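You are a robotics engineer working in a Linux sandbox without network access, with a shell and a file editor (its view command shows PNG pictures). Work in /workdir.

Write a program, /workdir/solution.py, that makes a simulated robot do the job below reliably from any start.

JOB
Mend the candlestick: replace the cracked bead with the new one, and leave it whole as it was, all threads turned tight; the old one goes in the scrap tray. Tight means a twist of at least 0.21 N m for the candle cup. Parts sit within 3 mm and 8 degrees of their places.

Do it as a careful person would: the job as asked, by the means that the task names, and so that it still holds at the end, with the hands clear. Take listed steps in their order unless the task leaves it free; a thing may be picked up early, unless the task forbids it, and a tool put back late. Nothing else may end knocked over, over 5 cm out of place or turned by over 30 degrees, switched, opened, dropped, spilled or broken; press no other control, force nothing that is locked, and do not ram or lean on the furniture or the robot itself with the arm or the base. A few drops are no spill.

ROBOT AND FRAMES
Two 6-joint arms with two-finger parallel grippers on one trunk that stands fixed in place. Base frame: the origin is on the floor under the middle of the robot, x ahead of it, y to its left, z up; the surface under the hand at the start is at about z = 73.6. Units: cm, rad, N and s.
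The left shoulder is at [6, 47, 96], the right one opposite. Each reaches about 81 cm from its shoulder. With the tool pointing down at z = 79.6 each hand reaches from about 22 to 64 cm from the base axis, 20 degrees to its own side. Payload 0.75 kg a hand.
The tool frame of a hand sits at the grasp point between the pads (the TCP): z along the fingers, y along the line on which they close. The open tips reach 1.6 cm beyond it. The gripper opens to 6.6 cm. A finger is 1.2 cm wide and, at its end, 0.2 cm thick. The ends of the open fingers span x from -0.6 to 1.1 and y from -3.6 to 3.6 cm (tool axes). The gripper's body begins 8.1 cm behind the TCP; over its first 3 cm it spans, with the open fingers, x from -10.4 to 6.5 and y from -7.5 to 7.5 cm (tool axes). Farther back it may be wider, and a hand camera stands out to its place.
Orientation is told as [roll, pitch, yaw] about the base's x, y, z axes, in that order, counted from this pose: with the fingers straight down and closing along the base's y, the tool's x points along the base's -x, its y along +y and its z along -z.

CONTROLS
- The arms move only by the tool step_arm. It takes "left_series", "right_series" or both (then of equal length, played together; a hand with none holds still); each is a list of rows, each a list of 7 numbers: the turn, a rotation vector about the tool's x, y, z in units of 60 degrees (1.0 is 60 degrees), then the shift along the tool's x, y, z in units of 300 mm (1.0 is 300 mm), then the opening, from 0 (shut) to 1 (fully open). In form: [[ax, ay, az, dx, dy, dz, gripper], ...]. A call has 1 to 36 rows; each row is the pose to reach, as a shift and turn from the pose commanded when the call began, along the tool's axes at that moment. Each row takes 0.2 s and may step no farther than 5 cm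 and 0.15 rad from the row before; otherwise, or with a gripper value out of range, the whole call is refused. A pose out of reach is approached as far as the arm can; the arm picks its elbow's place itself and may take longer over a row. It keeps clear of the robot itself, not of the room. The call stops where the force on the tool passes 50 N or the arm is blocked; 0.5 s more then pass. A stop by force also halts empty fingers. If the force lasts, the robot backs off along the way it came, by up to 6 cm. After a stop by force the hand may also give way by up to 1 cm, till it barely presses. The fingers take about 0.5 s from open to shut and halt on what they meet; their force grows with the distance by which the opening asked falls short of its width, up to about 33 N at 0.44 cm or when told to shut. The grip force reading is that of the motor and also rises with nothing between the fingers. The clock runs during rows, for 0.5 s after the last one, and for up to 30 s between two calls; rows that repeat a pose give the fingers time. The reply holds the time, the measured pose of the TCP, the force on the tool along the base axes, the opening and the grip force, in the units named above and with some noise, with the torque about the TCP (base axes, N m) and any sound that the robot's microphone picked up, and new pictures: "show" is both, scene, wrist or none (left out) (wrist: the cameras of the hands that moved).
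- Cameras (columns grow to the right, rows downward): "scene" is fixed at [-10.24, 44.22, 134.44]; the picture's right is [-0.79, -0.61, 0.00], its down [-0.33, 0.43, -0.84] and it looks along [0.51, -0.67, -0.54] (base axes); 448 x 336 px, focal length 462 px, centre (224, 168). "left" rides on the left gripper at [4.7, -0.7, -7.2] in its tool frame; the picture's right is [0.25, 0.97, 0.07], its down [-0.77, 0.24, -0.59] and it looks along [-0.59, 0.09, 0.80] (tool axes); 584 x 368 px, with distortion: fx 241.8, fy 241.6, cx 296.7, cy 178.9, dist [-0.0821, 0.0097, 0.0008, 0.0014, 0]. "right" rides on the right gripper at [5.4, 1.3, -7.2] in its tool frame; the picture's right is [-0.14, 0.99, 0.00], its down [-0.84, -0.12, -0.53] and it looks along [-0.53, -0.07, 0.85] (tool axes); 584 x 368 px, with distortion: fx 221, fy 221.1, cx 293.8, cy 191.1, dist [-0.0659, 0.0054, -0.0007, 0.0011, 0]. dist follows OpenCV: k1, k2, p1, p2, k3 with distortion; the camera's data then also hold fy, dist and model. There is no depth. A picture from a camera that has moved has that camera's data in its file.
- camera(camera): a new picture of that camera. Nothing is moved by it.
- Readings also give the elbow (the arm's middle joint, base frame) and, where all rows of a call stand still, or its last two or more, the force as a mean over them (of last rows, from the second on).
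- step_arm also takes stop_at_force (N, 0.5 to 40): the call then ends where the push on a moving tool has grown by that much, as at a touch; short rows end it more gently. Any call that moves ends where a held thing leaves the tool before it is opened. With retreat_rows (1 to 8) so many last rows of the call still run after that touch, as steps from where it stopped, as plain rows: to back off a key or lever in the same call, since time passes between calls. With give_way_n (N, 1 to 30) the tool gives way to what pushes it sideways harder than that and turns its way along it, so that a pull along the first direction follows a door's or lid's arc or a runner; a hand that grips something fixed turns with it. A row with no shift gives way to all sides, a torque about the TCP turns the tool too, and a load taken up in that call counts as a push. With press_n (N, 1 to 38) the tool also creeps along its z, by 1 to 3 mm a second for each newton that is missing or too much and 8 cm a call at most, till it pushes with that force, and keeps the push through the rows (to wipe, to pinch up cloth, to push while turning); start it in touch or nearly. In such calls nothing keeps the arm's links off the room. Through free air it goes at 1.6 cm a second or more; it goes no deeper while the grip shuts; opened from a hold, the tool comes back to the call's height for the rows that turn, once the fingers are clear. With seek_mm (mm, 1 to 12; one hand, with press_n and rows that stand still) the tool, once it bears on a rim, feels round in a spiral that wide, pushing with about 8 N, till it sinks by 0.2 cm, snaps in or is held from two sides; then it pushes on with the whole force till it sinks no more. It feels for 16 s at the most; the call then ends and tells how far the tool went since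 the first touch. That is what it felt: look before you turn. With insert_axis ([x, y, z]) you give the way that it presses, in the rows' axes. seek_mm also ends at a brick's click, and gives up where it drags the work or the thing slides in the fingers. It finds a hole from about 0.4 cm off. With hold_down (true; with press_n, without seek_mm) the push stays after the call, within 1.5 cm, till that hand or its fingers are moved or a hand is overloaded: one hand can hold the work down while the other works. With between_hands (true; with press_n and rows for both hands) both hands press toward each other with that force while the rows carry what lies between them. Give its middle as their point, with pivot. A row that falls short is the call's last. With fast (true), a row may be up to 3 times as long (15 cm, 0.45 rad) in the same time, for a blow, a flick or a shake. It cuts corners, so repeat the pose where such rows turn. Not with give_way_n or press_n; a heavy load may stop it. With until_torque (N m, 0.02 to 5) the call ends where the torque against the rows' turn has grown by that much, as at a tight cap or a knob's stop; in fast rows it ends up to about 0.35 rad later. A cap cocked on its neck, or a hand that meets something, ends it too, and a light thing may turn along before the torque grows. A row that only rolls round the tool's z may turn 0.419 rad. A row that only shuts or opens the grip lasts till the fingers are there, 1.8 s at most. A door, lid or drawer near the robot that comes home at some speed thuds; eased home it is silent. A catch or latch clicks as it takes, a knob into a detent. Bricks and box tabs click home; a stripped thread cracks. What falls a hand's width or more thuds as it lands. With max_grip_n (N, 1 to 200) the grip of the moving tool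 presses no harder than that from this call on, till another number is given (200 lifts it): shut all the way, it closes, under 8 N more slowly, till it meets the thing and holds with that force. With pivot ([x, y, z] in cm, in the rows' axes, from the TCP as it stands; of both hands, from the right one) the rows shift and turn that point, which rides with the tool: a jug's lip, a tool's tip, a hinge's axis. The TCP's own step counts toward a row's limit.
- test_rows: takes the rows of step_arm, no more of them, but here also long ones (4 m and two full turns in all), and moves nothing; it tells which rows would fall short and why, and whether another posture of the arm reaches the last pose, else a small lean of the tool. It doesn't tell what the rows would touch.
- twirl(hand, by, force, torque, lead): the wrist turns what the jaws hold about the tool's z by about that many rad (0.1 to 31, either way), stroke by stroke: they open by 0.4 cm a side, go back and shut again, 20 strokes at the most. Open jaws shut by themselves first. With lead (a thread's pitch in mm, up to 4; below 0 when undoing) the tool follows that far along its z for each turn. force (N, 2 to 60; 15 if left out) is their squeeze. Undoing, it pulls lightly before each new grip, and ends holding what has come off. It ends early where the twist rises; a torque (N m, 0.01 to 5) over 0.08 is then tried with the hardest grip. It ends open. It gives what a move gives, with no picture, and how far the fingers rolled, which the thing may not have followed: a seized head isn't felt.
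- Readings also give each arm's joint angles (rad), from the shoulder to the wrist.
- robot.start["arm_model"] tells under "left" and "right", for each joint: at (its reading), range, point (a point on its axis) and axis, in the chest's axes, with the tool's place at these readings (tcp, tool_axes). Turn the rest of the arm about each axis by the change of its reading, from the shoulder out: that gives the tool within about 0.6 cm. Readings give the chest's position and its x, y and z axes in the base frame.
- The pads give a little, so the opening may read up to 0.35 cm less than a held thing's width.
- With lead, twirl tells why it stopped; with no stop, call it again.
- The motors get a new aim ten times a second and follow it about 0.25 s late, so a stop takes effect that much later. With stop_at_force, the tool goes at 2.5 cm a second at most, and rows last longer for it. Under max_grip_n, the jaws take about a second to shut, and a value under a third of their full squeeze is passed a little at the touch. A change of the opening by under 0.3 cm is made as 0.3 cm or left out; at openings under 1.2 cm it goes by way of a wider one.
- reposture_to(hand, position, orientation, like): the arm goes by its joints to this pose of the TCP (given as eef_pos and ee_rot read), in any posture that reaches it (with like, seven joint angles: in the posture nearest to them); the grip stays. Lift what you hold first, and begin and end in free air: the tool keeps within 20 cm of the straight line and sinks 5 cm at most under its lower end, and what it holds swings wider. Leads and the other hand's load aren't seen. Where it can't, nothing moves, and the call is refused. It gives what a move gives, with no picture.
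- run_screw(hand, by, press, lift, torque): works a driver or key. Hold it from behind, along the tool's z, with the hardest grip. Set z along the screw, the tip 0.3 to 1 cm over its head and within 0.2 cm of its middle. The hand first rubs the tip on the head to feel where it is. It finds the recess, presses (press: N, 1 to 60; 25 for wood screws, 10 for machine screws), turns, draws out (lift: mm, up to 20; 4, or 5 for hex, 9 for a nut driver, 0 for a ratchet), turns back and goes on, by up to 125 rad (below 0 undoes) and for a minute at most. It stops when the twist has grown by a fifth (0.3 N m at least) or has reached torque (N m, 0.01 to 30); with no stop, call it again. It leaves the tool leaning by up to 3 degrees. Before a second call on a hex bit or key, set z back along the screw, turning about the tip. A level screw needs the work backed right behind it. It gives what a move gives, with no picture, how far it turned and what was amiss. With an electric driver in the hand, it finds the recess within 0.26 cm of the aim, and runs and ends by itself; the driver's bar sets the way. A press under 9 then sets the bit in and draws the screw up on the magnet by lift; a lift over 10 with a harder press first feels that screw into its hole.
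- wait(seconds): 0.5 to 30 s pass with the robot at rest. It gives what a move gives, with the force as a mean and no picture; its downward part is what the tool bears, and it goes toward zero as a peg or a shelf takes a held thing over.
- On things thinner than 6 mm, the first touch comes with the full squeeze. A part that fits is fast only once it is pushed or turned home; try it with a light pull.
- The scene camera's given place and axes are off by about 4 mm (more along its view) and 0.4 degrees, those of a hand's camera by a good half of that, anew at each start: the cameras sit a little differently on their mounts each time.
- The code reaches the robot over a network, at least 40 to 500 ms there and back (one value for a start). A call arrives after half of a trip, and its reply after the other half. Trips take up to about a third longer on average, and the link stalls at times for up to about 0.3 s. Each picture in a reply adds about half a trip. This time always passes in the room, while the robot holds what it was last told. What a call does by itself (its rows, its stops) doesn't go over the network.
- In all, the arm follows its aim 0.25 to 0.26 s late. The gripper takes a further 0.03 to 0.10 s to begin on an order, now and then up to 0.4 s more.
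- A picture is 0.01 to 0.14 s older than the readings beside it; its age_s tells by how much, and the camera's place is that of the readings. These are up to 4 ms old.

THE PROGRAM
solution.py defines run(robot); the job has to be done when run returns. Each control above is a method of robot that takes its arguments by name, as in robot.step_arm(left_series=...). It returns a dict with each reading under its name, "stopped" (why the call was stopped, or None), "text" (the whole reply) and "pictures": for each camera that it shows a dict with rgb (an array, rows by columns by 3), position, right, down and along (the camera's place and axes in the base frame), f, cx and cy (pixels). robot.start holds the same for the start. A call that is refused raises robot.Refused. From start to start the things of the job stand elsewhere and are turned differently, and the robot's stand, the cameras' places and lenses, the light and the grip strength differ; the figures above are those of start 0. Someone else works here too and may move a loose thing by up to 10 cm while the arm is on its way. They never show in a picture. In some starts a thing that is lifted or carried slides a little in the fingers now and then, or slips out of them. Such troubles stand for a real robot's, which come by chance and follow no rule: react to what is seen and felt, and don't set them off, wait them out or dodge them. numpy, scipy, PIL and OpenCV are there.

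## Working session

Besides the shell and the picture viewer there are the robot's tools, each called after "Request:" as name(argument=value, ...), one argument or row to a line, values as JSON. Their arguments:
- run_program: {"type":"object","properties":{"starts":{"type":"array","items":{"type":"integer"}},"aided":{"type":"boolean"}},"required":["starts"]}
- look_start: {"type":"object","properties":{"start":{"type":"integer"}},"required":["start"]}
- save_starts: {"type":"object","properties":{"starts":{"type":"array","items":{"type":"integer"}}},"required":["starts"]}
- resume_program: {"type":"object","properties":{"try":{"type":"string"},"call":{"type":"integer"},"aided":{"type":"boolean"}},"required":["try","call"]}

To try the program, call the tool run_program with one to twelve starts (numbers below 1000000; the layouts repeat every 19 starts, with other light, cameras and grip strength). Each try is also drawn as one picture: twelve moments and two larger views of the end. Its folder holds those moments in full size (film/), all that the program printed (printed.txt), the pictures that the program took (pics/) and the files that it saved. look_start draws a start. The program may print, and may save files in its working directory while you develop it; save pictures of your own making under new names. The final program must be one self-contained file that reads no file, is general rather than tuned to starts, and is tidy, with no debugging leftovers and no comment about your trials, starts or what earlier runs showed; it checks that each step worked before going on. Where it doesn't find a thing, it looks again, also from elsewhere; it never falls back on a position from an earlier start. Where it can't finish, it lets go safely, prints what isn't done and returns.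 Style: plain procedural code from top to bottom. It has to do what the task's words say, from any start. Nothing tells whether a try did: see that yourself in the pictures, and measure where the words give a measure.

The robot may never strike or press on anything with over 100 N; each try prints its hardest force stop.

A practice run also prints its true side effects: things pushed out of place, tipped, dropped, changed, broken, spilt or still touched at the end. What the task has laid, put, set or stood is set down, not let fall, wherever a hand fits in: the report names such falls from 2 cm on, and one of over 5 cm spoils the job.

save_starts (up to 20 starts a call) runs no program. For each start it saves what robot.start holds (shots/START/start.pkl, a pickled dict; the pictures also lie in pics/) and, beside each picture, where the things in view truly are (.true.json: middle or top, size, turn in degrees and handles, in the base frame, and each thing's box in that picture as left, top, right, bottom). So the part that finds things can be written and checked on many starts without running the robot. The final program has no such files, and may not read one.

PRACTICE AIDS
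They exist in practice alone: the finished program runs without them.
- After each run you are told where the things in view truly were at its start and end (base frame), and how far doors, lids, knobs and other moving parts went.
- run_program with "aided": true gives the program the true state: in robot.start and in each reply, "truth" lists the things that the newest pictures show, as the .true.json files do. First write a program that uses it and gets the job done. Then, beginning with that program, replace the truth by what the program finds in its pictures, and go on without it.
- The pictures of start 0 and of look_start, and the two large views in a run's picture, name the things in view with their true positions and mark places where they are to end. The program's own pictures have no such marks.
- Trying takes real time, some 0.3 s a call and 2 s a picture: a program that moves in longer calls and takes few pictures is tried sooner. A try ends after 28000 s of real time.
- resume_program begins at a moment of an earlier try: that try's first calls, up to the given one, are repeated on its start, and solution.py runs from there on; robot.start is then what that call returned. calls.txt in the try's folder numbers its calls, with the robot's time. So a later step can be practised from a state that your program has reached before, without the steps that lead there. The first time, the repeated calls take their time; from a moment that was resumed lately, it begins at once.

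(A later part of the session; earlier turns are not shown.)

```bash
cd /workdir && ls && cat build.sh && wc -l src/*.py && cat src/a_base.py src/b_see.py src/c_move.py
```

```text
__pycache__
ba.py
build.sh
crop.py
exp
kin.py
lib.py
mont.py
old
pics
runs
shots
solution.py
src
start0
tmp
#!/bin/bash
cd /workdir; cat src/[a-y]_*.py "$@" > solution.py; python3 -m py_compile solution.py
  143 src/a_base.py
  243 src/b_see.py
  161 src/c_move.py
  139 src/d_survey.py
  158 src/e_find.py
   97 src/f_plan.py
  212 src/g_handle.py
  142 src/h_job.py
 1295 total
"""Mend the candlestick: swap the cracked bead for the new one and screw the cup tight again."""
import cv2
import numpy as np
from scipy.optimize import least_squares
from scipy.spatial.transform import Rotation

HANDS = ("left", "right")
JOINTS = [0, 1, 3, 4, 5, 6]
UP = np.array([0.0, 0.0, 1.0])
TOOL_DOWN = np.diag([-1.0, 1.0, -1.0])
CIRCLE = np.array([[np.cos(angle), np.sin(angle), 0] for angle in np.radians(range(0, 360, 5))])
GRID = np.moveaxis(np.mgrid[12:72:0.4, -44:44:0.4], 0, -1)
BENCH = 74.5
TRUNK = 26.5
REACH = 57.3
OPENING = 6.6
HOLD = np.array([0.15, 0.0, 0.55])
LEAD = np.array([[-2, -30, -6, -3, -4, -3], [2, 0, 6, 3, 4, 3]]) / 1000
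SPINS = range(-150, 151, 30)
LEANS = range(-30, 41, 10)
TIGHT = 0.21
PRESSES = (9, 16, 4, 23)
THREAD = 31.0

# Solids of revolution: colour and (radius, height) profile in cm, at scale 1.
SHAPES = {
    "foot": ("brass", [(4.95, 0.5), (1.1, 2.0)]),
    "spacer": ("brass", [(1.3, -0.4), (1.3, 0.4)]),
    "blue": ("blue", [(1.0, -1.39), (1.36, -1.14), (1.54, -0.64), (1.6, 0), (1.54, 0.64), (1.36, 1.14), (1.0, 1.39)]),
    "orange": ("orange", [(0.8, -1.6), (1.5, -1.12), (1.98, -0.35), (1.98, 0.35), (1.5, 1.12), (0.8, 1.6)]),
    "cup": ("brass", [(1.1, -2.0), (1.5, -1.55), (1.5, 1.7)]),
    "lip": ("brass", [(1.69, 1.75), (1.69, 1.95)]),
}
PARTS = {
    "cracked bead": dict(shapes=["orange"], seat=8.38, half=1.6, radius=1.98, level=1),
    "new bead": dict(shapes=["orange"], seat=8.38, half=1.6, radius=1.98, level=1),
    "blue bead": dict(shapes=["blue"], seat=11.37, half=1.39, radius=1.6, level=2),
    "cup": dict(shapes=["cup", "lip"], seat=14.76, half=2.0, radius=1.5, level=3),
}
# The candlestick's solids with their heights, with none to all three of the upper parts on the rod.
WHOLE = [("foot", 0.0), ("spacer", 3.5), ("blue", 5.38), ("orange", 8.38), ("blue", 11.37),
         ("cup", 14.76), ("lip", 14.76)]
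STACKS = [WHOLE[:3], WHOLE[:4], WHOLE[:5], WHOLE]
ROD_TOP = 13.8

arms = {}
world = {}


def require(condition, trouble):
    if not condition:
        raise RuntimeError(trouble)


# ---------------------------------------------------------------- geometry

def norm(v):
    return np.linalg.norm(v, axis=-1)


def unit(v):
    return v / (norm(v)[..., None] + 1e-12)


def turn(rotation):
    return cv2.Rodrigues(np.array(rotation, float))[0]


def rotvec(matrix):
    return Rotation.from_matrix(matrix).as_rotvec()


def nearest_rotation(matrix):
    u, _, vt = np.linalg.svd(matrix)
    return u @ vt


def across(axis):
    """Two unit vectors square to the axis and to each other."""
    first = unit(np.cross(axis, np.eye(3)[np.argmin(np.abs(axis))]))
    return np.array([first, np.cross(axis, first)])


def forward(hand, q, jacobian=False):
    """Tool position and axes at true joint angles q."""
    arm = arms[hand]
    rot, shift, axes, points = np.eye(3), arm["shift"], [], []
    for axis, point, angle in zip(arm["axes"], arm["points"], q - arm["at"]):
        axes.append(rot @ axis)
        points.append(rot @ point + shift)
        rot = rot @ turn(axis * angle)
        shift = points[-1] - rot @ point
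    tcp = rot @ arm["tcp"] + shift
    if jacobian:
        return tcp, rot @ arm["tool"], np.vstack([np.cross(axes, tcp - np.array(points)).T, np.transpose(axes)])
    return tcp, rot @ arm["tool"]


def inverse(hand, tcp, tool, q, shoulder=True):
    """True joint angles nearest to q that put the tool at this pose, or as near to it as the arm reaches."""
    low, high = arms[hand]["limits"].T + arms[hand]["offset"] + [[0.03], [-0.03]]
    low[[2, 4]] = arms[hand]["straight"] + 0.3, 0.22
    lever = np.repeat([1, 20 if shoulder else 2], 3)
    for _ in range(60):
        at, axes, jacobian = forward(hand, q, True)
        error = np.r_[tcp - at, rotvec(tool @ axes.T)] * lever
        jacobian = jacobian * lever[:, None] * [1, shoulder, 1, 1, 1, 1]
        for _ in range(2):
            step = np.linalg.solve(jacobian.T @ jacobian + 0.05 * np.eye(6), jacobian.T @ error)
            jacobian[:, :5] *= ((q > low) | (step > 0))[:5]
        q = q + step * 0.3 / max(0.3, np.abs(step).max())
        q = np.r_[np.clip(q, low, high)[:5], (q[5] + np.pi) % (2 * np.pi) - np.pi]
        if np.abs(step).max() < 1e-5:
            break
    return np.clip(q, low, high)


def joints(reply, hand):
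    return np.array(reply[hand + "_joint angles"])[JOINTS]


def set_up(robot):
    start = robot.start
    world.update(robot=robot, reply=start, bench=BENCH, height=24.0, undone=0.0,
                 loose={}, rim=np.zeros((0, 3)), tried=[])
    for hand in HANDS:
        model, picture = start["arm_model"][hand], start["pictures"][hand]
        chest = np.array(start["chest position"])
        tool = Rotation.from_euler("xyz", start[hand + "_ee_rot"]).as_matrix() @ TOOL_DOWN
        at, axes, points = (np.array(model[key])[JOINTS] for key in ("at", "axis", "point"))
        upper, lower = points[2] - points[1], points[4] - points[2]
        arms[hand] = dict(
            at=at, axes=unit(axes), points=points + chest, limits=np.array(model["range"])[JOINTS],
            tcp=model["tcp"] + chest, tool=nearest_rotation(np.transpose(model["tool_axes"])),
            length=norm(upper) + norm(lower), hand=norm(model["tcp"] - points[4]),
            straight=at[2] - np.arccos(unit(upper) @ unit(lower)), sense=np.sign(axes[5] @ model["tool_axes"][2]),
            eye=tool.T @ (picture["position"] - np.array(start[hand + "_eef_pos"])),
            eye_axes=tool.T @ nearest_rotation(np.transpose([picture[key] for key in ("right", "down", "along")])),
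            focal=np.array([picture["f"], picture.get("fy", picture["f"])]),
            centre=np.array([picture["cx"], picture["cy"]]), dist=np.array(picture.get("dist", np.zeros(5)), float),
            aim=joints(start, hand), lead=LEAD, grip=1.0, load=None, parked=False)


# ---------------------------------------------------------------- pictures

def ramp(x, low, high):
    return np.clip((x - low) / (high - low), 0, 1)


def make_view(reply, hand):
    view = dict(hand=hand, q=joints(reply, hand), width=reply[hand + "_width"],
                rgb=reply["pictures"][hand]["rgb"].astype(np.float32))
    place_camera(view)
    classify(view)
    return view


def place_camera(view):
    arm = arms[view["hand"]]
    view["tcp"], view["tool"] = forward(view["hand"], view["q"] + arm["offset"])
    view["eye"], view["axes"] = view["tcp"] + view["tool"] @ arm["eye"], view["tool"] @ arm["eye_axes"]


def lens(hand, points):
    """Pixels of points given in the camera's own axes."""
    arm = arms[hand]
    k1, k2, p1, p2, k3 = arm["dist"]
    depth = np.maximum(points[..., 2], 0.4 * norm(points[..., :2]))
    x, y = points[..., 0] / depth, points[..., 1] / depth
    r = x * x + y * y
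    gain = 1 + r * (k1 + r * (k2 + r * k3))
    bent = [x * gain + 2 * p1 * x * y + p2 * (r + 2 * x * x), y * gain + 2 * p2 * x * y + p1 * (r + 2 * y * y)]
    return np.stack(bent, -1) * arm["focal"] + arm["centre"]


def project(view, points):
    return lens(view["hand"], (points - view["eye"]) @ view["axes"])


def ray(view, pixels):
    arm = arms[view["hand"]]
    bent = (np.reshape(pixels, (-1, 1, 2)) - arm["centre"]) / arm["focal"]
    flat = cv2.undistortPointsIter(bent, np.eye(3), arm["dist"], None, None, (3, 30, 1e-7))[:, 0]
    return np.squeeze(unit(np.c_[flat, np.ones(len(flat))]) @ view["axes"].T)


def on_level(view, pixels, z):
    rays = ray(view, pixels)
    return view["eye"] + rays * (z - view["eye"][2]) / np.minimum(rays[..., 2:], -0.05)


def sample(image, pixels):
    """Values of the image at a two-dimensional array of pixels, zero outside."""
    return cv2.remap(image, pixels.astype(np.float32), None, cv2.INTER_LINEAR)


def cover(mask, pixels, border):
    hull = cv2.convexHull(np.round(pixels).astype(np.int32))
    cv2.fillConvexPoly(mask, hull, 0)
    cv2.polylines(mask, [hull], True, 0, border)


def finger_edges(width, side, back):
    """Front outer, front inner, rear inner and rear outer edge of a finger, `back` cm behind its tip."""
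    tips = np.array([[0.76, 0.28, 1.6], [0.76, 0.0, 1.6], [-0.2, 0.0, 1.6], [-0.2, 0.28, 1.6]])
    slopes = np.array([[0.209, 0.417, -1], [0.17, 0.0, -1], [-0.354, 0.097, -1], [-0.209, 0.417, -1]])
    return (tips[:, None] + [0, width / 2, 0] + slopes[:, None] * np.reshape(back, (-1, 1))) * [1, side, 1]


def classify(view):
    """Add to the view how much each pixel looks like each material, and which pixels the fingers leave free."""
    arm = arms[view["hand"]]
    balanced = cv2.GaussianBlur(view["rgb"] / arm["white"].astype(np.float32), (0, 0), 0.8)
    hue, sat, value = cv2.split(cv2.cvtColor(balanced, cv2.COLOR_RGB2HSV))
    hue = (hue + 60) % 360 - 60
    orange, brass = arm["hues"]
    split, lit = (orange + brass) / 2, ramp(value * sat, 8, 16)
    view["blue"] = lit * ramp(sat, 0.28, 0.48) * ramp(np.abs(hue - 232), 35, 20)
    view["orange"] = lit * ramp(hue, orange - 14, orange - 9) * ramp(hue, split + 3, split - 2)
    view["orange"] *= ramp(sat, arm["vivid"] - 0.26, arm["vivid"] - 0.06)
    view["brass"] = lit * ramp(hue, split - 6, split - 1) * ramp(hue, brass + 28, brass + 18)
    view["brass"] *= 0.55 * ramp(sat, 0.16, 0.34) + 0.45 * ramp(sat, 0.34, 0.58)
    view["red"] = lit * ramp(balanced[..., 1] / (balanced[..., 0] + 1), 0.7, 0.58)
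    view["grey"] = ramp(sat, 0.26, 0.16) * ramp(value, 22, 32)
    view.update(hue=hue, sat=sat)
    free = np.zeros(hue.shape, np.float32)
    free[4:-4, 4:-4] = 1
    for side in (-1, 1):
        corners = finger_edges(view["width"], side, [0, 1.5, 3, 4.5, 6, 7.5]).reshape(-1, 3)
        cover(free, lens(view["hand"], (corners - arm["eye"]) @ arm["eye_axes"]), 7)
    view["free"] = free


def locate_camera(hand, views):
    """Correct the camera's place on the hand by where the open fingertips show."""
    arm = arms[hand]
    grey = np.mean([view["rgb"].max(2) for view in views], axis=0)
    points, tangents = [], []
    for side in (-1, 1):
        outer, front, rear, _ = finger_edges(6.6, side, np.linspace(0, 2.6, 12))
        for line in (outer[:0:-1], np.linspace(front[0], rear[0], 14)[3:-3], rear[1:]):
            points += list(line)
            tangents += [side * unit(line[1] - line[0])] * len(line)
    points, tangents = (points - arm["eye"]) @ arm["eye_axes"], tangents @ arm["eye_axes"]
    normals = unit(lens(hand, points + 0.01 * tangents) - lens(hand, points)) @ [[0, 1], [-1, 0]]
    grid = np.mgrid[-0.8:0.81:0.08, -0.8:0.81:0.08, -1.4:1.41:0.2].reshape(3, -1).T
    pixels, soft = lens(hand, points - grid[:, None]), cv2.GaussianBlur(np.log(grey + 20), (0, 0), 1.2)
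    contrast = np.clip(sample(soft, pixels + 2 * normals) - sample(soft, pixels - 2 * normals), -0.7, 0.7)
    error = grid[contrast.mean(1).argmax()]
    for reach in (4, 2.5):
        steps, pixels = np.arange(-reach, reach + 0.1, 0.25), lens(hand, points - error)
        line = pixels[:, None] + normals[:, None] * steps[:, None]
        slope = sample(grey, line + normals[:, None]) - sample(grey, line - normals[:, None])
        weight = np.maximum(slope - 0.6 * slope.max(1, keepdims=True), 1e-9)
        found = pixels + normals * (weight @ steps / weight.sum(1))[:, None]
        error = least_squares(lambda e: ((lens(hand, points - e) - found) * normals).sum(1), error,
                              loss="soft_l1", f_scale=0.3).x
    arm["eye"] = arm["eye"] + arm["eye_axes"] @ error


# ---------------------------------------------------------------- outlines

def body(parts, at, axis=UP):
    return dict(parts=list(parts), at=np.array(at, float), axis=np.array(axis, float))


def part(name, at, axis=UP):
    return body([(shape, 0.0) for shape in PARTS[name]["shapes"]], at, axis)


def size(name, measure):
    return world["scale"] * PARTS[name][measure]


def surface(name, base, axis):
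    circle = CIRCLE[:, :2] @ across(axis)
    return np.vstack([radius * circle + (base + height) * axis for radius, height in SHAPES[name][1]])


def outline(view, thing):
    """Visible outline of a thing: points (relative to its base, at scale 1), picture normals, part numbers."""
    names, found = [name for name, _ in thing["parts"]], []
    solids = [surface(name, height, thing["axis"]) for name, height in thing["parts"]]
    images = [project(view, thing["at"] + world["scale"] * points) for points in solids]
    sights = [view["eye"] - thing["at"] - world["scale"] * points.mean(0) for points in solids]
    for number, (name, points, pixels, sight) in enumerate(zip(names, solids, images, sights)):
        free = view["free"].copy()
        for other, image in enumerate(images):
            alike = SHAPES[names[other]][0] == SHAPES[name][0] and (name, names[other]) != ("lip", "cup")
            if other != number and (alike or norm(sights[other]) < norm(sight)):
                cover(free, image, 3)
        hull = cv2.convexHull(pixels.astype(np.float32), returnPoints=False).ravel()
        ahead = np.roll(hull, -1)
        sides = pixels[ahead] - pixels[hull]
        length = np.r_[0, np.cumsum(norm(sides))]
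        share, side = np.modf(np.interp(np.arange(0, length[-1] - 0.01, 2.5), length, np.arange(len(length))))
        side = side.astype(int)
        rim = points[hull[side]] + share[:, None] * (points[ahead[side]] - points[hull[side]])
        seen = sample(free, project(view, thing["at"] + world["scale"] * rim)[None])[0] > 0.99
        if name == "lip":  # it doesn't stand out against the cup's own wall
            seen &= unit(rim - points.mean(0)) @ unit(sight) < 0.12
        if name == "cup":  # at a grazing angle the wall only mirrors what lies around
            seen &= abs(unit(sight) @ thing["axis"]) < 0.88
        found.append((rim[seen], unit(sides[side][seen]) @ [[0, -1], [1, 0]], np.full(seen.sum(), number)))
    return [np.concatenate(column) for column in zip(*found)]


def without(view, thing, first=0):
    """The view with the thing's solids, from the given one on, taken out of its free pixels."""
    free = view["free"].copy()
    for name, base in thing["parts"][first:]:
        cover(free, project(view, thing["at"] + world["scale"] * surface(name, base, thing["axis"])), 9)
    return dict(view, free=free)


def find_edges(view, thing, reach):
    """Search within `reach` pixels of the expected outline for where each part's colour ends."""
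    points, normals, numbers = outline(view, thing)
    edges = dict(view=view, points=points, normals=normals, pixels=normals, numbers=numbers, expected=numbers)
    if not len(points):
        return edges
    pixels = project(view, thing["at"] + world["scale"] * points)
    steps = np.arange(-reach - 4, reach + 4.1, 0.5)
    line = pixels[:, None] + normals[:, None] * steps[:, None]
    like = np.zeros(line.shape[:2])
    for number in set(numbers):
        like[numbers == number] = sample(view[SHAPES[thing["parts"][number][0]][0]], line[numbers == number])
    total = np.cumsum(like, axis=1) - like / 2
    drop = (2 * total[:, 8:-8] - total[:, :-16] - total[:, 16:]) / 8
    best = (drop * (1 - 0.3 * (steps[8:-8] / reach) ** 2)).argmax(1)
    pixels = pixels + normals * steps[8:-8][best, None]
    steps = np.arange(-3, 3.1, 0.5)
    for _ in range(2):
        colour = sample(view["rgb"], pixels[:, None] + normals[:, None] * steps[:, None])
        colour = colour - 0.6 * colour.mean(2, keepdims=True)
        inner, outer = colour[:, :2].mean(1), colour[:, -2:].mean(1)
        slope = -np.diff(np.einsum("ntc,nc->nt", colour, unit(inner - outer)), axis=1)
        weight = np.maximum(slope - 0.4 * slope.max(1, keepdims=True), 1e-9)
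        pixels = pixels + normals * (weight @ (steps[1:] - 0.25) / weight.sum(1))[:, None]
    good = (drop.max(1) > 0.25) & (sample(view["free"], pixels[None])[0] > 0.99)
    return dict(edges, points=points[good], normals=normals[good], pixels=pixels[good], numbers=numbers[good])


def misfit(edges, at, tilt=np.eye(3)):
    pixels = project(edges["view"], at + world["scale"] * edges["points"] @ tilt.T)
    return ((pixels - edges["pixels"]) * edges["normals"]).sum(1)


def solve(residuals, spread, tolerance, rounds=3):
    """Robust least squares from zero: residuals(x) gives pixel errors and prior terms, spread the size of each unknown."""
    x = np.zeros(len(spread))
    for _ in range(rounds):
        errors, priors = residuals(x)
        weight = np.r_[1 / np.sqrt(1 + (errors / tolerance) ** 2) / (2 * tolerance), np.ones(len(priors))]
        now = np.r_[errors, priors]
        slopes = np.transpose([(np.concatenate(residuals(x + step)) - now) * 1e3 for step in np.diag(spread) / 1e3])
        x = x - spread * np.linalg.lstsq(slopes * weight[:, None], now * weight, rcond=None)[0]
    return x


def fit(views, guess, spread=(1.0, 0.2, 0.003), reaches=(10, 6, 3, 2)):
    """Move the thing till its outline lies on the pictures; spread: expected error sideways, in height, in tilt."""
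    thing = dict(guess)
    spread = np.array(spread)[[0, 0, 1, 2, 2]]
    for reach in reaches:
        edges = [find_edges(view, thing, reach) for view in views]
        sideways = across(thing["axis"])
        so_far = np.r_[thing["at"] - guess["at"], sideways @ np.cross(guess["axis"], thing["axis"])]
        x = solve(lambda x: (np.concatenate([misfit(e, thing["at"] + x[:3], turn(x[3:] @ sideways)) for e in edges]),
                             (so_far + x) / spread), spread, reach / 4)
        thing.update(at=thing["at"] + x[:3], axis=turn(x[3:] @ sideways) @ thing["axis"])
    edges = [find_edges(view, thing, 3) for view in views]
    count = len(thing["parts"])
    hits = sum(np.bincount(e["numbers"][np.abs(misfit(e, thing["at"])) < 1.2], minlength=count) for e in edges)
    expected = sum(np.bincount(e["expected"], minlength=count) for e in edges)
    closeness = sum(np.exp(-misfit(e, thing["at"]) ** 2).sum() for e in edges) / (expected.sum() + 6)
    return dict(thing, match=hits.sum() / (expected.sum() + 6), matches=hits / (expected + 2), closeness=closeness)


def blobs(view, colour, smallest=25):
    """Centres of the patches of a colour, largest first."""
    mask = (view[colour] * view["free"] > 0.5).astype(np.uint8)
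    _, _, stats, centres = cv2.connectedComponentsWithStats(cv2.morphologyEx(mask, cv2.MORPH_OPEN, np.ones((3, 3))))
    return [centres[i] for i in 1 + np.argsort(-stats[1:, 4]) if stats[i, 4] >= smallest]


# ---------------------------------------------------------------- motion

def angles(hand):
    return joints(world["reply"], hand) + arms[hand]["offset"]


def pose(hand):
    return forward(hand, angles(hand))


def push(hand):
    """How hard the hand presses down, from the shoulder's torque alone, which leaves out the other joints' friction."""
    lever = forward(hand, angles(hand), True)[2][:, 1]
    reply = world["reply"]
    return (lever[:3] @ reply[hand + "_contact_force"] + 100 * lever[3:] @ reply[hand + "_torque"]) / lever[2]


def twist(hand):
    """The torque against a clockwise turn of the wrist."""
    return -forward(hand, joints(world["reply"], hand))[1][:, 2] @ world["reply"][hand + "_torque"]


def distance(hand, point):
    return norm(point[..., :2] - arms[hand]["points"][1][:2])


def nearer(point):
    return min(HANDS, key=lambda hand: distance(hand, point))


def outward(hand, point):
    """Level unit vector from the hand's shoulder toward the point."""
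    return unit((point - arms[hand]["points"][1]) * [1, 1, 0])


def stance(hand, point, spin=0.0, lean=0.0):
    """Tool axes over a point: fingers down, spun from the arm's plane, then leaning camera down (degrees)."""
    out = outward(hand, point)
    upright = turn(UP * np.arctan2(out[1], out[0])) @ TOOL_DOWN
    return upright @ turn(np.radians([0, 0, spin])) @ turn(np.radians([0, -lean, 0]))


def turning(swing):
    """The most that this change of the joints turns the tool."""
    return np.abs(swing[[0, 3, 5]]).sum() + abs(swing[[1, 2, 4]].sum())


def play(hand, rows, aim, **options):
    """Play rows that end at these joint aims, and check that the load is still between the fingers."""
    arm = arms[hand]
    rows = np.c_[rows, np.full(len(rows), arm["grip"])].tolist()
    reply = world["reply"] = world["robot"].step_arm(**{hand + "_series": rows}, **options)
    arm["aim"] = aim
    if reply["stopped"] or "out of reach" in reply["text"]:
        arm.update(aim=joints(reply, hand), lead=LEAD)
    if arm["load"] and reply[hand + "_width"] < 2.0:
        name, arm["load"] = arm["load"]["name"], None
        world["loose"][name] = part(name, resting(name, pose(hand)[0]))
        raise RuntimeError(f"the {name} slipped out of the fingers")
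    require(not reply["stopped"] or "until_torque" in options, reply["stopped"])
    return reply


def send(hand, aims):
    """Pass through a list of joint aims, with more put in where they lie far apart."""
    path = []
    for start, end in zip([arms[hand]["aim"]] + aims, aims):
        path += list(np.linspace(start, end, int(turning(end - start) / 0.14) + 2)[1:])
    for first in range(0, len(path), 36):
        batch = path[first:first + 36]
        tcp, tool = forward(hand, arms[hand]["aim"])
        rows = [np.r_[rotvec(tool.T @ axes) / np.radians(60), tool.T @ (at - tcp) / 30]
                for at, axes in (forward(hand, aim) for aim in batch)]
        play(hand, rows, batch[-1])


def hold_still(hand, rows, **options):
    return play(hand, np.zeros((rows, 6)), arms[hand]["aim"], **options)


def set_grip(hand, opening):
    arms[hand]["grip"] = min(opening / OPENING, 1.0)
    return hold_still(hand, 5)[hand + "_width"]


def roll(hand, angle, step=0.3, **options):
    """Turn the wrist alone; above 0 is clockwise seen from above."""
    count = min(int(abs(angle) / step) + 1, 36)
    rows = np.outer(np.arange(1, count + 1) / count, [0, 0, angle / np.radians(60), 0, 0, 0])
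    return play(hand, rows, arms[hand]["aim"] + [0, 0, 0, 0, 0, arms[hand]["sense"] * angle], **options)


def move(hand, tcp, tool, step=2.5):
    """Go along a line, `step` cm a row. Each joint's aim leads by what that joint has been lagging in that direction;
    the shoulder sticks most and sits out small moves."""
    arm, start = arms[hand], angles(hand)
    end = inverse(hand, tcp, tool, start, False)
    at, axes = forward(hand, end)
    shoulder = norm(at - tcp) > 0.02 or norm(rotvec(tool @ axes.T)) > 0.012
    end = inverse(hand, tcp, tool, start, shoulder)
    here, there, swing = forward(hand, start)[0], forward(hand, end)[0], end - start
    count = int(max(norm(there - here) / step, turning(swing) / 0.1)) + 1
    aims, way, turned = [], np.zeros(6), start
    for share in np.arange(count + 1) / count:
        q = start + max(share, 0.5 / count) * swing
        q = inverse(hand, here + max(share, 0.5 / count) * (there - here), forward(hand, q)[1], q, shoulder)
        moving = np.abs(q - turned) > [0.0005, 0.002, 0.002, 0.004, 0.0015, 0.004]
        way, turned = np.where(moving, np.sign(q - turned), way), np.where(moving, q, turned)
        led = q - arm["offset"] + np.where(way > 0, arm["lead"][1], arm["lead"][0])
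        aims.append(np.where(way, led, np.clip(arm["aim"], *(q - arm["offset"] + arm["lead"]))))
    send(hand, aims + aims[-1:])
    if abs(push(hand)) < 6:
        short = np.clip(end - angles(hand), -0.015, 0.015) * np.abs(way)
        arm["lead"] = np.sort(arm["lead"] + short * (0.25 + np.outer([-0.12, 0.12], way)), axis=0)


def settle(hand, tcp, tool):
    """Correct until the tool rests close to the pose."""
    for _ in range(4):
        at, axes = pose(hand)
        if norm((tcp - at)[:2]) < 0.12 and abs(tcp[2] - at[2]) < 0.25 and norm(rotvec(tool @ axes.T)) < 0.025:
            break
        move(hand, tcp, tool, 0.5)
    require(norm(tcp - pose(hand)[0]) < 0.9, "the hand doesn't get to its place")


def rise(hand, height, step=0.2):
    """Lift straight up by at least about this height; slowly, since the tool swerves at speed."""
    tcp, tool = pose(hand)
    for _ in range(3):
        move(hand, tcp + height * UP, tool, step)
        if pose(hand)[0][2] > tcp[2] + height - 0.5:
            break


def cross_to(hand, tcp, tool):
    """Go up, across above everything on the bench, and down to the pose."""
    level = world["bench"] + world["height"]
    at, axes = pose(hand)
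    if norm((tcp - at)[:2]) > 2 or norm(rotvec(tool @ axes.T)) > 0.2:
        if at[2] < level - 1.5:
            move(hand, np.r_[at[:2], level], axes, 1.5)
        if tcp[2] < level - 1.5:
            move(hand, np.r_[tcp[:2], level], tool)
    move(hand, tcp, tool, 2.5 if tcp[2] >= level - 1.5 else 1.2)


def park(hand):
    if not arms[hand]["parked"]:
        place = np.r_[arms[hand]["points"][1][:2] * [1, 0.9] + [32, 0], world["bench"] + 29]
        cross_to(hand, place, stance(hand, place))
        arms[hand]["parked"] = True


def travel(hand, tcp, tool):
    """Go to the pose, with the other hand out of the way."""
    park(HANDS[hand == "left"])
    arms[hand]["parked"] = False
    cross_to(hand, tcp, tool)
```

```bash
cd /workdir && cat src/d_survey.py src/e_find.py src/f_plan.py
```

```text
# ---------------------------------------------------------------- survey

def spot_candlestick(view, parts, spread):
    """The candlestick, made of these solids, anywhere in a picture, or None."""
    best = dict(match=0.45)
    for colour, seat in parts[2:5][::-1]:
        for pixel in blobs(view, colour)[:5]:
            height = world["scale"] * seat
            bead = on_level(view, pixel, world["bench"] + height)
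            for stretch in (1.0, 0.85, 1.15) if spread[1] > 1 else (1.0,):
                guess = body(parts, view["eye"] + stretch * (bead - view["eye"]) - height * UP)
                if best["match"] < 0.7 and 15 < guess["at"][0] < 68 and abs(guess["at"][1]) < 40:
                    found = fit([view], guess, spread, (12, 10, 8, 5, 3, 2))
                    stands = abs(found["at"][2] - world["bench"]) < 2.5 * spread[1] and found["axis"][2] > 0.97
                    if stands and found["match"] > best["match"]:
                        best = found
    return best if "at" in best else None


def learn_colours(hand, sightings):
    """Take this camera's grey from the felt round the foot, and its orange and brass from the candlestick."""
    def gather(layer, radius, height):
        values = []
        for view, thing in sightings:
            pixels = project(view, thing["at"] + world["scale"] * (radius * CIRCLE + height * thing["axis"]))[None]
            values += list(sample(view[layer], pixels)[sample(view["free"], pixels) > 0.99])
        return np.array(values)

    felt = np.vstack([gather("rgb", radius, 0) for radius in (6.0, 6.5, 7.0)]) + 1
    arms[hand]["white"] = np.median(felt / felt.mean(1, keepdims=True), axis=0)
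    for view, _ in sightings:
        classify(view)
    arms[hand]["hues"] = [np.median(hues[hues < 70]) for hues in (gather("hue", 1.2, 8.0), gather("hue", 3.8, 1.0))]
    arms[hand]["vivid"] = np.clip(np.median(gather("sat", 1.2, 8.0)), 0.55, 0.78)
    for view, _ in sightings:
        classify(view)


def calibrate(sightings):
    """Joint offsets of the arms, and the candlestick's place and scale, from (view, fitted candlestick) pairs."""
    spread = np.r_[np.tile([0.02, 0.012, 0.012, 0.06, 0.04, 0.06, 0.4, 0.4, 0.3], 2), 5, 5, 5, 0.04]
    usual = np.r_[np.zeros(18), np.median([thing["at"] for _, thing in sightings], 0), 0.96]

    def apply(x):
        for i, hand in enumerate(HANDS):
            arms[hand].update(offset=x[9 * i:9 * i + 6], shift=x[9 * i + 6:9 * i + 9])
        world.update(stick=body(WHOLE, x[18:21]), scale=x[21])
        for view, _ in sightings:
            place_camera(view)
        return np.concatenate([misfit(e, x[18:21], tilt) for e, tilt in zip(edges, tilts)]), 3 * (x - usual) / spread

    edges = [find_edges(view, thing, 2) for view, thing in sightings]
    tilts = [turn(np.cross(thing["axis"], UP)) for _, thing in sightings]
    state = usual
    for tolerance in (20, 2, 0.7):
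        state = state + solve(lambda x: apply(state + x), spread, tolerance)
        apply(state)
        edges = [find_edges(view, world["stick"], min(tolerance + 2, 8)) for view, _ in sightings]
        tilts = [np.eye(3)] * len(edges)
    return [np.sum(np.abs(misfit(e, world["stick"]["at"])) < 1.5) / (len(e["expected"]) + 1) for e in edges]


def sweep(hands):
    """Views of the whole bench."""
    for hand in hands:
        side = 1 if hand == "left" else -1
        for x, y, spin, lean in [(34, 12, -50, 0), (32, 6, 20, 0), (42, 8, -30, 15), (44, 24, -60, 0),
                                 (34, 28, 10, 0), (36, 16, 100, 0)]:
            place = np.array([x, side * y, world["bench"] + 26])
            travel(hand, place, stance(hand, place, side * spin, lean))
            yield look(hand)


def look_at(hand, point, spin=0.0, back=4.0, low=False):
    """Look at a point from above and behind, going no farther than the arm reaches."""
    tcp = np.r_[point[:2], world["bench"] + world["height"]] + back * stance(hand, point, spin)[:, 0]
    out, excess = outward(hand, tcp), max(distance(hand, tcp) - 53, 0)
    lean = min(excess / 40, 0.35)
    tcp -= (excess - 20 * lean) * out
    if low and norm((tcp - world["stick"]["at"])[:2]) > 11:
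        tcp[2] = world["bench"] + 13
    travel(hand, tcp, turn(lean * np.cross(out, UP)) @ stance(hand, point, spin))
    return look(hand)


def survey():
    """Find the candlestick, calibrate both arms on it, and map the board."""
    rough, world["scale"] = (3.0, 3.0, 0.08), 0.96
    for arm in arms.values():
        arm.update(white=np.array([1.05, 1.02, 0.93]), hues=(25.0, 43.0), vivid=0.72,
                   offset=np.zeros(6), shift=np.zeros(3))
    views = [make_view(world["robot"].start, hand) for hand in HANDS]
    seen = [stick for stick in (spot_candlestick(view, WHOLE, rough) for view in views) if stick]
    seen = seen or [next(filter(None, (spot_candlestick(view, WHOLE, rough) for view in sweep(HANDS))), None)]
    require(seen[0], "the candlestick isn't to be seen")
    place, sightings = max(seen, key=lambda stick: stick["match"])["at"], []
    for hand in sorted(HANDS, key=lambda hand: -distance(hand, place)):
        taken = [look_at(hand, place, spin, back) for spin, back in [(0, 20), (-45, 15), (45, 15), (0, 11)]]
        if hand == nearer(place):
            taken += [look_at(hand, place, spin) for spin in (-120, 120)]
        locate_camera(hand, taken)
        for view in taken:
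            place_camera(view)
            classify(view)
        found = [pair for pair in ((view, spot_candlestick(view, WHOLE, rough)) for view in taken) if pair[1]]
        require(len(found) >= 2, f"the {hand} camera doesn't make out the candlestick")
        learn_colours(hand, found)
        sightings += [(view, fit([view], stick, rough, (5, 3, 2))) for view, stick in found]
        views += taken
    require(min(calibrate(sightings)) > 0.4, "the views of the candlestick disagree")
    world["bench"] = world["stick"]["at"][2]
    for view in views:
        place_camera(view)
        classify(view)
    map_board(views)
    spot_tray(views)


def chart(views, layer, height):
    """For each cell of the plan, at this height over the board: how far the views agree on a material there."""
    points = np.dstack([GRID, np.full(GRID.shape[:2], world["bench"] + height)])
    total, count = 0, 0.01
    for view in views:
        pixels, free = project(view, points), without(view, world["stick"], 1)["free"]
        total, count = total + sample(view[layer] * free, pixels), count + sample(free, pixels)
    return total / count


def map_board(views):
    """The outline of the felt round the candlestick, and the cells well inside it."""
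    felt = (chart(views, "grey", 0.0) > 0.6).astype(np.uint8)
    _, labels = cv2.connectedComponents(cv2.erode(felt, np.ones((5, 5))))
    around = labels[(norm(GRID - world["stick"]["at"][:2]) < 8) & (labels > 0)]
    require(len(around), "no free felt is to be seen round the candlestick")
    felt = (labels == np.bincount(around).argmax()).astype(np.uint8)
    world["board"] = cv2.convexHull(GRID[felt > 0].astype(np.float32))
    world["room"] = GRID[cv2.distanceTransform(felt, cv2.DIST_L2, 5) > 5]


# ---------------------------------------------------------------- finding things

def look(hand):
    """A new view; what the hand carries is measured in it, in case it has slid, then masked out."""
    view, load = make_view(hold_still(hand, 1, show="wrist"), hand), arms[hand]["load"]
    if not load:
        return view
    found = fit([dict(view, free=np.ones_like(view["free"]))], carried(hand), (0.2, 0.3, 0.003))
    seen = (found["at"] - view["tcp"]) @ view["tool"] * [1, 0, 1]
    if found["match"] > 0.42 and norm(seen - load["at"]) > 0.17:
        load["at"] = seen
    return without(view, carried(hand))


def carried(hand):
    load, (tcp, tool) = arms[hand]["load"], pose(hand)
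    return part(load["name"], tcp + tool @ load["at"], tool @ load["axis"])


def views_of(point, back=4.0):
    """Views of the place where a thing was last seen, then of the whole bench."""
    hands = [hand for hand in HANDS if arms[hand]["load"]] or sorted(HANDS, key=lambda hand: distance(hand, point))
    for spin in (0, 60, -60):
        yield look_at(hands[0], point, spin, back)
    yield from sweep(hands)


def set_stack(count):
    """Note how many of the upper three parts are on the rod; an undone cup sits higher by its thread."""
    slack = 0.015 * max(world["undone"], 0)
    parts = [(name, height + slack * (name in PARTS["cup"]["shapes"])) for name, height in STACKS[count]]
    world.update(stick=body(parts, world["stick"]["at"]), height=22.5 if count == 3 else 19.5)


def see_stick(view):
    """Measure the candlestick again where it is thought to stand."""
    stick = world["stick"]
    found = fit([view], body(stick["parts"], np.r_[stick["at"][:2], world["bench"]]))
    require(found["match"] > 0.4, "the candlestick isn't where it stood")
    world["stick"] = found
    return found["at"]


def capped(view, stick):
    """Whether the cup hides the top of the upper blue bead."""
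    pixels = project(view, stick["at"] + world["scale"] * (0.8 * CIRCLE + 12.76 * UP))[None]
    return np.mean(sample(view["blue"], pixels)) < 0.4


def find_stick():
    """Find the candlestick anew and tell how many of the upper three parts are on its rod."""
    for view in views_of(world["stick"]["at"], 11):
        for count in (3, 2, 1, 0):
            found = spot_candlestick(view, STACKS[count], (3.0, 0.4, 0.003))
            if found and found["matches"][2 + min(count, 2)] > 0.27:
                count = 2 + int(capped(view, found)) if count > 1 else count
                world["stick"] = found
                set_stack(count)
                return count
    raise RuntimeError("the candlestick isn't to be seen standing")


def spot_tray(views):
    """Fit the rim of the red tray; tells whether the views show all of it."""
    red = cv2.morphologyEx((chart(views, "red", 2.4) > 0.6).astype(np.uint8), cv2.MORPH_CLOSE, np.ones((3, 3)))
    red = cv2.morphologyEx(red, cv2.MORPH_OPEN, cv2.getStructuringElement(cv2.MORPH_ELLIPSE, (13, 13)))
    count, labels = cv2.connectedComponents(red)
    for cells in sorted((GRID[labels == label] for label in range(1, count)), key=len, reverse=True):
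        box = cv2.minAreaRect(cells.astype(np.float32))
        if 6.2 < min(box[1]) < 10.5 and 8 < max(box[1]) < 13 and inside(world["board"], box[0]) > -10:
            corners = np.c_[cv2.boxPoints(box), np.full(4, world["bench"] + 2.7)]
            world["rim"] = np.linspace(corners, np.roll(corners, 1, 0), 8, endpoint=False).reshape(-1, 3)
            return True
    return False


def find_tray():
    """Find the scrap tray, and measure it from two sides."""
    for view in views_of(world["rim"].mean(0) if len(world["rim"]) else world["stick"]["at"]):
        if spot_tray([view]):
            place = world["rim"].mean(0)
            if spot_tray([look_at(nearer(place), place, spin, 0) for spin in (-70, 70)]):
                return world["rim"].mean(0)
    raise RuntimeError("the scrap tray isn't to be seen")


def inside(polygon, point):
    """How far the point lies inside the polygon, seen from above."""
    if not len(polygon):
        return -np.inf
    return cv2.pointPolygonTest(polygon[..., :2].astype(np.float32), (float(point[0]), float(point[1])), True)


def in_tray(point):
    return inside(world["rim"][:4], point) > 0


def resting(name, point):
    """Where the middle of the part is when it stands at this place."""
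    return np.r_[point[:2], world["bench"] + 0.5 * in_tray(point) + size(name, "half")]


def spot_part(name, views):
    """A loose part, taken as standing upright, anywhere in these views, or None."""
    views = [without(view, world["stick"], int(name != "cup")) for view in views]
    others = [thing for other, thing in world["loose"].items() if other != name]
    best = dict(match=0.3)
    for view in views:
        for pixel in blobs(view, SHAPES[PARTS[name]["shapes"][0]][0], 60)[:8]:
            place = on_level(view, pixel, world["bench"] + size(name, "half"))
            if inside(world["board"], place) > -25 and all(norm(place - thing["at"]) > 2 for thing in others):
                found = fit(views, part(name, resting(name, place)), (1.0, 0.5, 0.003), (8, 4, 2))
                if found["match"] > best["match"] and abs(found["at"][2] - place[2]) < 2:
                    best = found
    return best if "at" in best else None


def fit_attitude(name, views, place):
    """Fit the part upright, and also tipped over in every direction."""
    upright = fit(views, part(name, place), (1.0, 0.5, 0.003))
    if name == "cup" and upright["matches"][1] > 0.7 and abs(upright["at"][2] - resting(name, place)[2]) < 0.5:
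        return upright
    axes = [*CIRCLE[::6], -UP] if name == "cup" else [*CIRCLE[:36:9], *unit(CIRCLE[::12] + UP)]
    fits = [fit(views, part(name, place, axis), (1.0, 0.5, 0.3), (10, 6, 4, 3, 2, 2)) for axis in axes]
    tipped = max(fits, key=lambda thing: thing["closeness"])
    level = tipped["axis"][2] if name == "cup" else abs(tipped["axis"][2])
    return tipped if level < 0.95 and tipped["closeness"] > upright["closeness"] + 0.08 else upright


def cracks(view, bead):
    """The share of an orange bead's face that pale, thin lines cover."""
    outside = np.ones_like(view["free"])
    cover(outside, project(view, bead["at"] + 0.92 * world["scale"] * surface("orange", 0, bead["axis"])), 1)
    lines = cv2.morphologyEx(cv2.GaussianBlur(view["rgb"][..., 1], (0, 0), 0.6), cv2.MORPH_TOPHAT, np.ones((5, 5)))
    face = view["free"] > outside
    return np.sum(face & (lines > 0.08 * view["rgb"][..., 0])) / (face.sum() + 1)


def find_part(name):
    """Find a loose part, and see from three sides how it lies."""
    for view in views_of(world["loose"].get(name, world["stick"])["at"]):
        found = spot_part(name, [view])
        if found:
            place = found["at"]
            views = [view] + [look_at(nearer(place), place, spin, 8, low=True) for spin in (-70, 70)]
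            views = [without(view, world["stick"], int(name != "cup")) for view in views]
            found = fit_attitude(name, views, place)
            if found["match"] < 0.45 or found["at"][2] < world["bench"] - 0.2:
                continue
            whole = name == "cracked bead" and np.median([cracks(view, found) for view in views]) < 0.045
            if whole and not in_tray(place):
                world["loose"]["new bead"] = found
            else:
                world["loose"][name] = found
                return found
    raise RuntimeError(f"the {name} isn't to be seen")


# ---------------------------------------------------------------- choosing grips

def worker():
    """The hand that works on the rod."""
    return nearer(world["stick"]["at"])


def taker(name):
    """The hand that brings the part to where it belongs."""
    return nearer(world["rim"].mean(0)) if name == "cracked bead" else worker()


def over_rod(point):
    return norm((point - world["stick"]["at"])[:2]) < 1


def obstacles(name, centre):
    """Points (x, y, z, extra clearance) that stand for everything but the part itself and the rod that it is on."""
    stick = world["stick"]
    balls = [np.r_[thing["at"], 2.2] for other, thing in world["loose"].items() if other != name]
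    balls += [np.r_[point, -0.5 if in_tray(centre) else 0.2] for point in world["rim"]]
    balls += [np.r_[stick["at"] + 4.0 * point, 0.9] for point in CIRCLE[::4]]
    if not over_rod(centre):
        balls += [np.r_[stick["at"] + height * UP, 0.4] for height in np.linspace(3, ROD_TOP, 12)]
        balls += [np.r_[stick["at"] + height * UP, 2.0] for _, height in stick["parts"]]
    return np.array(balls)


def strain(hand, centre, tool, balls):
    """How awkward it is to hold a part here with these tool axes: reach, room for the hand, and lean."""
    arm, tcp = arms[hand], centre - tool @ HOLD
    wrist = tcp - arm["hand"] * tool[:, 2]
    span, side = wrist - arm["points"][1], np.cross(UP, outward(hand, wrist))
    stretch = norm(span) / arm["length"]
    upper_arm, forearm = (turn(way * side * np.arccos(min(stretch, 1))) @ unit(span) for way in (-1, 1))
    if stretch > 0.982 or upper_arm[2] < 0.21 or np.cross(forearm, tool[:, 2]) @ side < 0.3:
        return np.inf
    x, y, z = ((balls[:, :3] - tcp) @ tool).T
    back, spread = np.minimum(1.6 - z, 9), 2.6 if in_tray(centre) else 3.6
    fingers = np.max([np.abs(y) - spread - 0.42 * back, np.abs(x - 0.25) - 0.6 - 0.3 * back, -back], axis=0)
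    housing = np.max([np.abs(y) - 7.5, np.abs(x + 1.7) - 8.7, z + 7], axis=0)
    gap = np.min(np.minimum(fingers, housing) - balls[:, 3])
    cost = 10 * max(1.5 - gap, 0) ** 2 + 80 * max(stretch - 0.93, 0) + 6 * abs(tool[2, 0])
    cost += 10 * max(TRUNK - tcp[0] + 9 * tool[0, 2], 0)
    for corner in tcp + np.array([[x, y, -8.1] for x in (-10.4, 6.5) for y in (-6, 6)]) @ tool.T:
        height = corner[2] - world["bench"]
        cost += 10 * max(2.5 - height, 0) + 0.15 * max(11 - height, 0) * np.clip(-inside(world["board"], corner), 0, 5)
    return cost


def grips(hand, name, centres, spins, leans):
    """(cost, tool axes) of the level pinches with which the hand can hold the part at all these places."""
    balls = obstacles(name, centres[0])
    if over_rod(centres[0]):  # with more lean the camera loses sight of the foot
        leans = [lean for lean in leans if abs(lean) <= 20]
    tools = [(abs(spin) / 200, stance(hand, centres[0], spin, lean)) for spin in spins for lean in leans]
    costs = [(extra + max(strain(hand, centre, tool, balls) for centre in centres), tool) for extra, tool in tools]
    return [(cost, tool) for cost, tool in costs if cost < 25]


def plan(hand, name, axis, starts, ends, care):
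    """(cost, hand, tool axes to pick, tool axes to put down); care is the cost of a degree of tilt at the end."""
    spins, best = SPINS, (np.inf, hand, None, None)
    if abs(axis[2]) < 0.96:
        out = outward(hand, starts[0])
        along = np.degrees(np.arctan2(np.cross(axis, out)[2], axis @ out))
        spins = [spin for spin in along + np.arange(-270, 271, 90) if abs(spin) < 160]
    puts = grips(hand, name, ends, SPINS, LEANS)
    for pick_cost, pick in grips(hand, name, starts, spins, LEANS):
        pick_cost += 15 * sum(norm(rotvec(pick @ failed.T)) < 0.15 for failed in world["tried"])
        for put_cost, put in puts:
            upright = np.clip(put[2] @ (axis @ pick), -1, 1)
            cost = pick_cost + put_cost + care * np.degrees(np.arccos(upright if name == "cup" else abs(upright)))
            if cost < best[0]:
                best = cost, hand, pick, put
    return best


def on_rod(name):
    """The part's middle on its seat, and lifted clear of the rod."""
    at = world["stick"]["at"]
    return [at + size(name, "seat") * UP, at + (world["scale"] * ROD_TOP + size(name, "half") + 1) * UP]


def free_spot(name, hand):
    """A free place on the felt for the part, within reach of this hand and of the one that takes it from there."""
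    cells, reach = world["room"], distance(taker(name), world["room"])
    away = norm(cells - world["stick"]["at"][:2])
    cost = 0.1 * away + 2 * np.maximum(13 - away, 0) + 4 * np.maximum(distance(hand, cells) - REACH, 0)
    cost += 0.05 * np.abs(reach - 42) + 0.6 * np.maximum(reach - 55, 0) + 2 * np.maximum(TRUNK + 2 - cells[:, 0], 0)
    for other, thing in world["loose"].items():
        cost += (other != name) * np.maximum(9 - norm(cells - thing["at"][:2]), 0) ** 2
    for point in world["rim"]:
        cost += np.maximum(6 - norm(cells - point[:2]), 0) ** 2
    return resting(name, cells[cost.argmin()])
```

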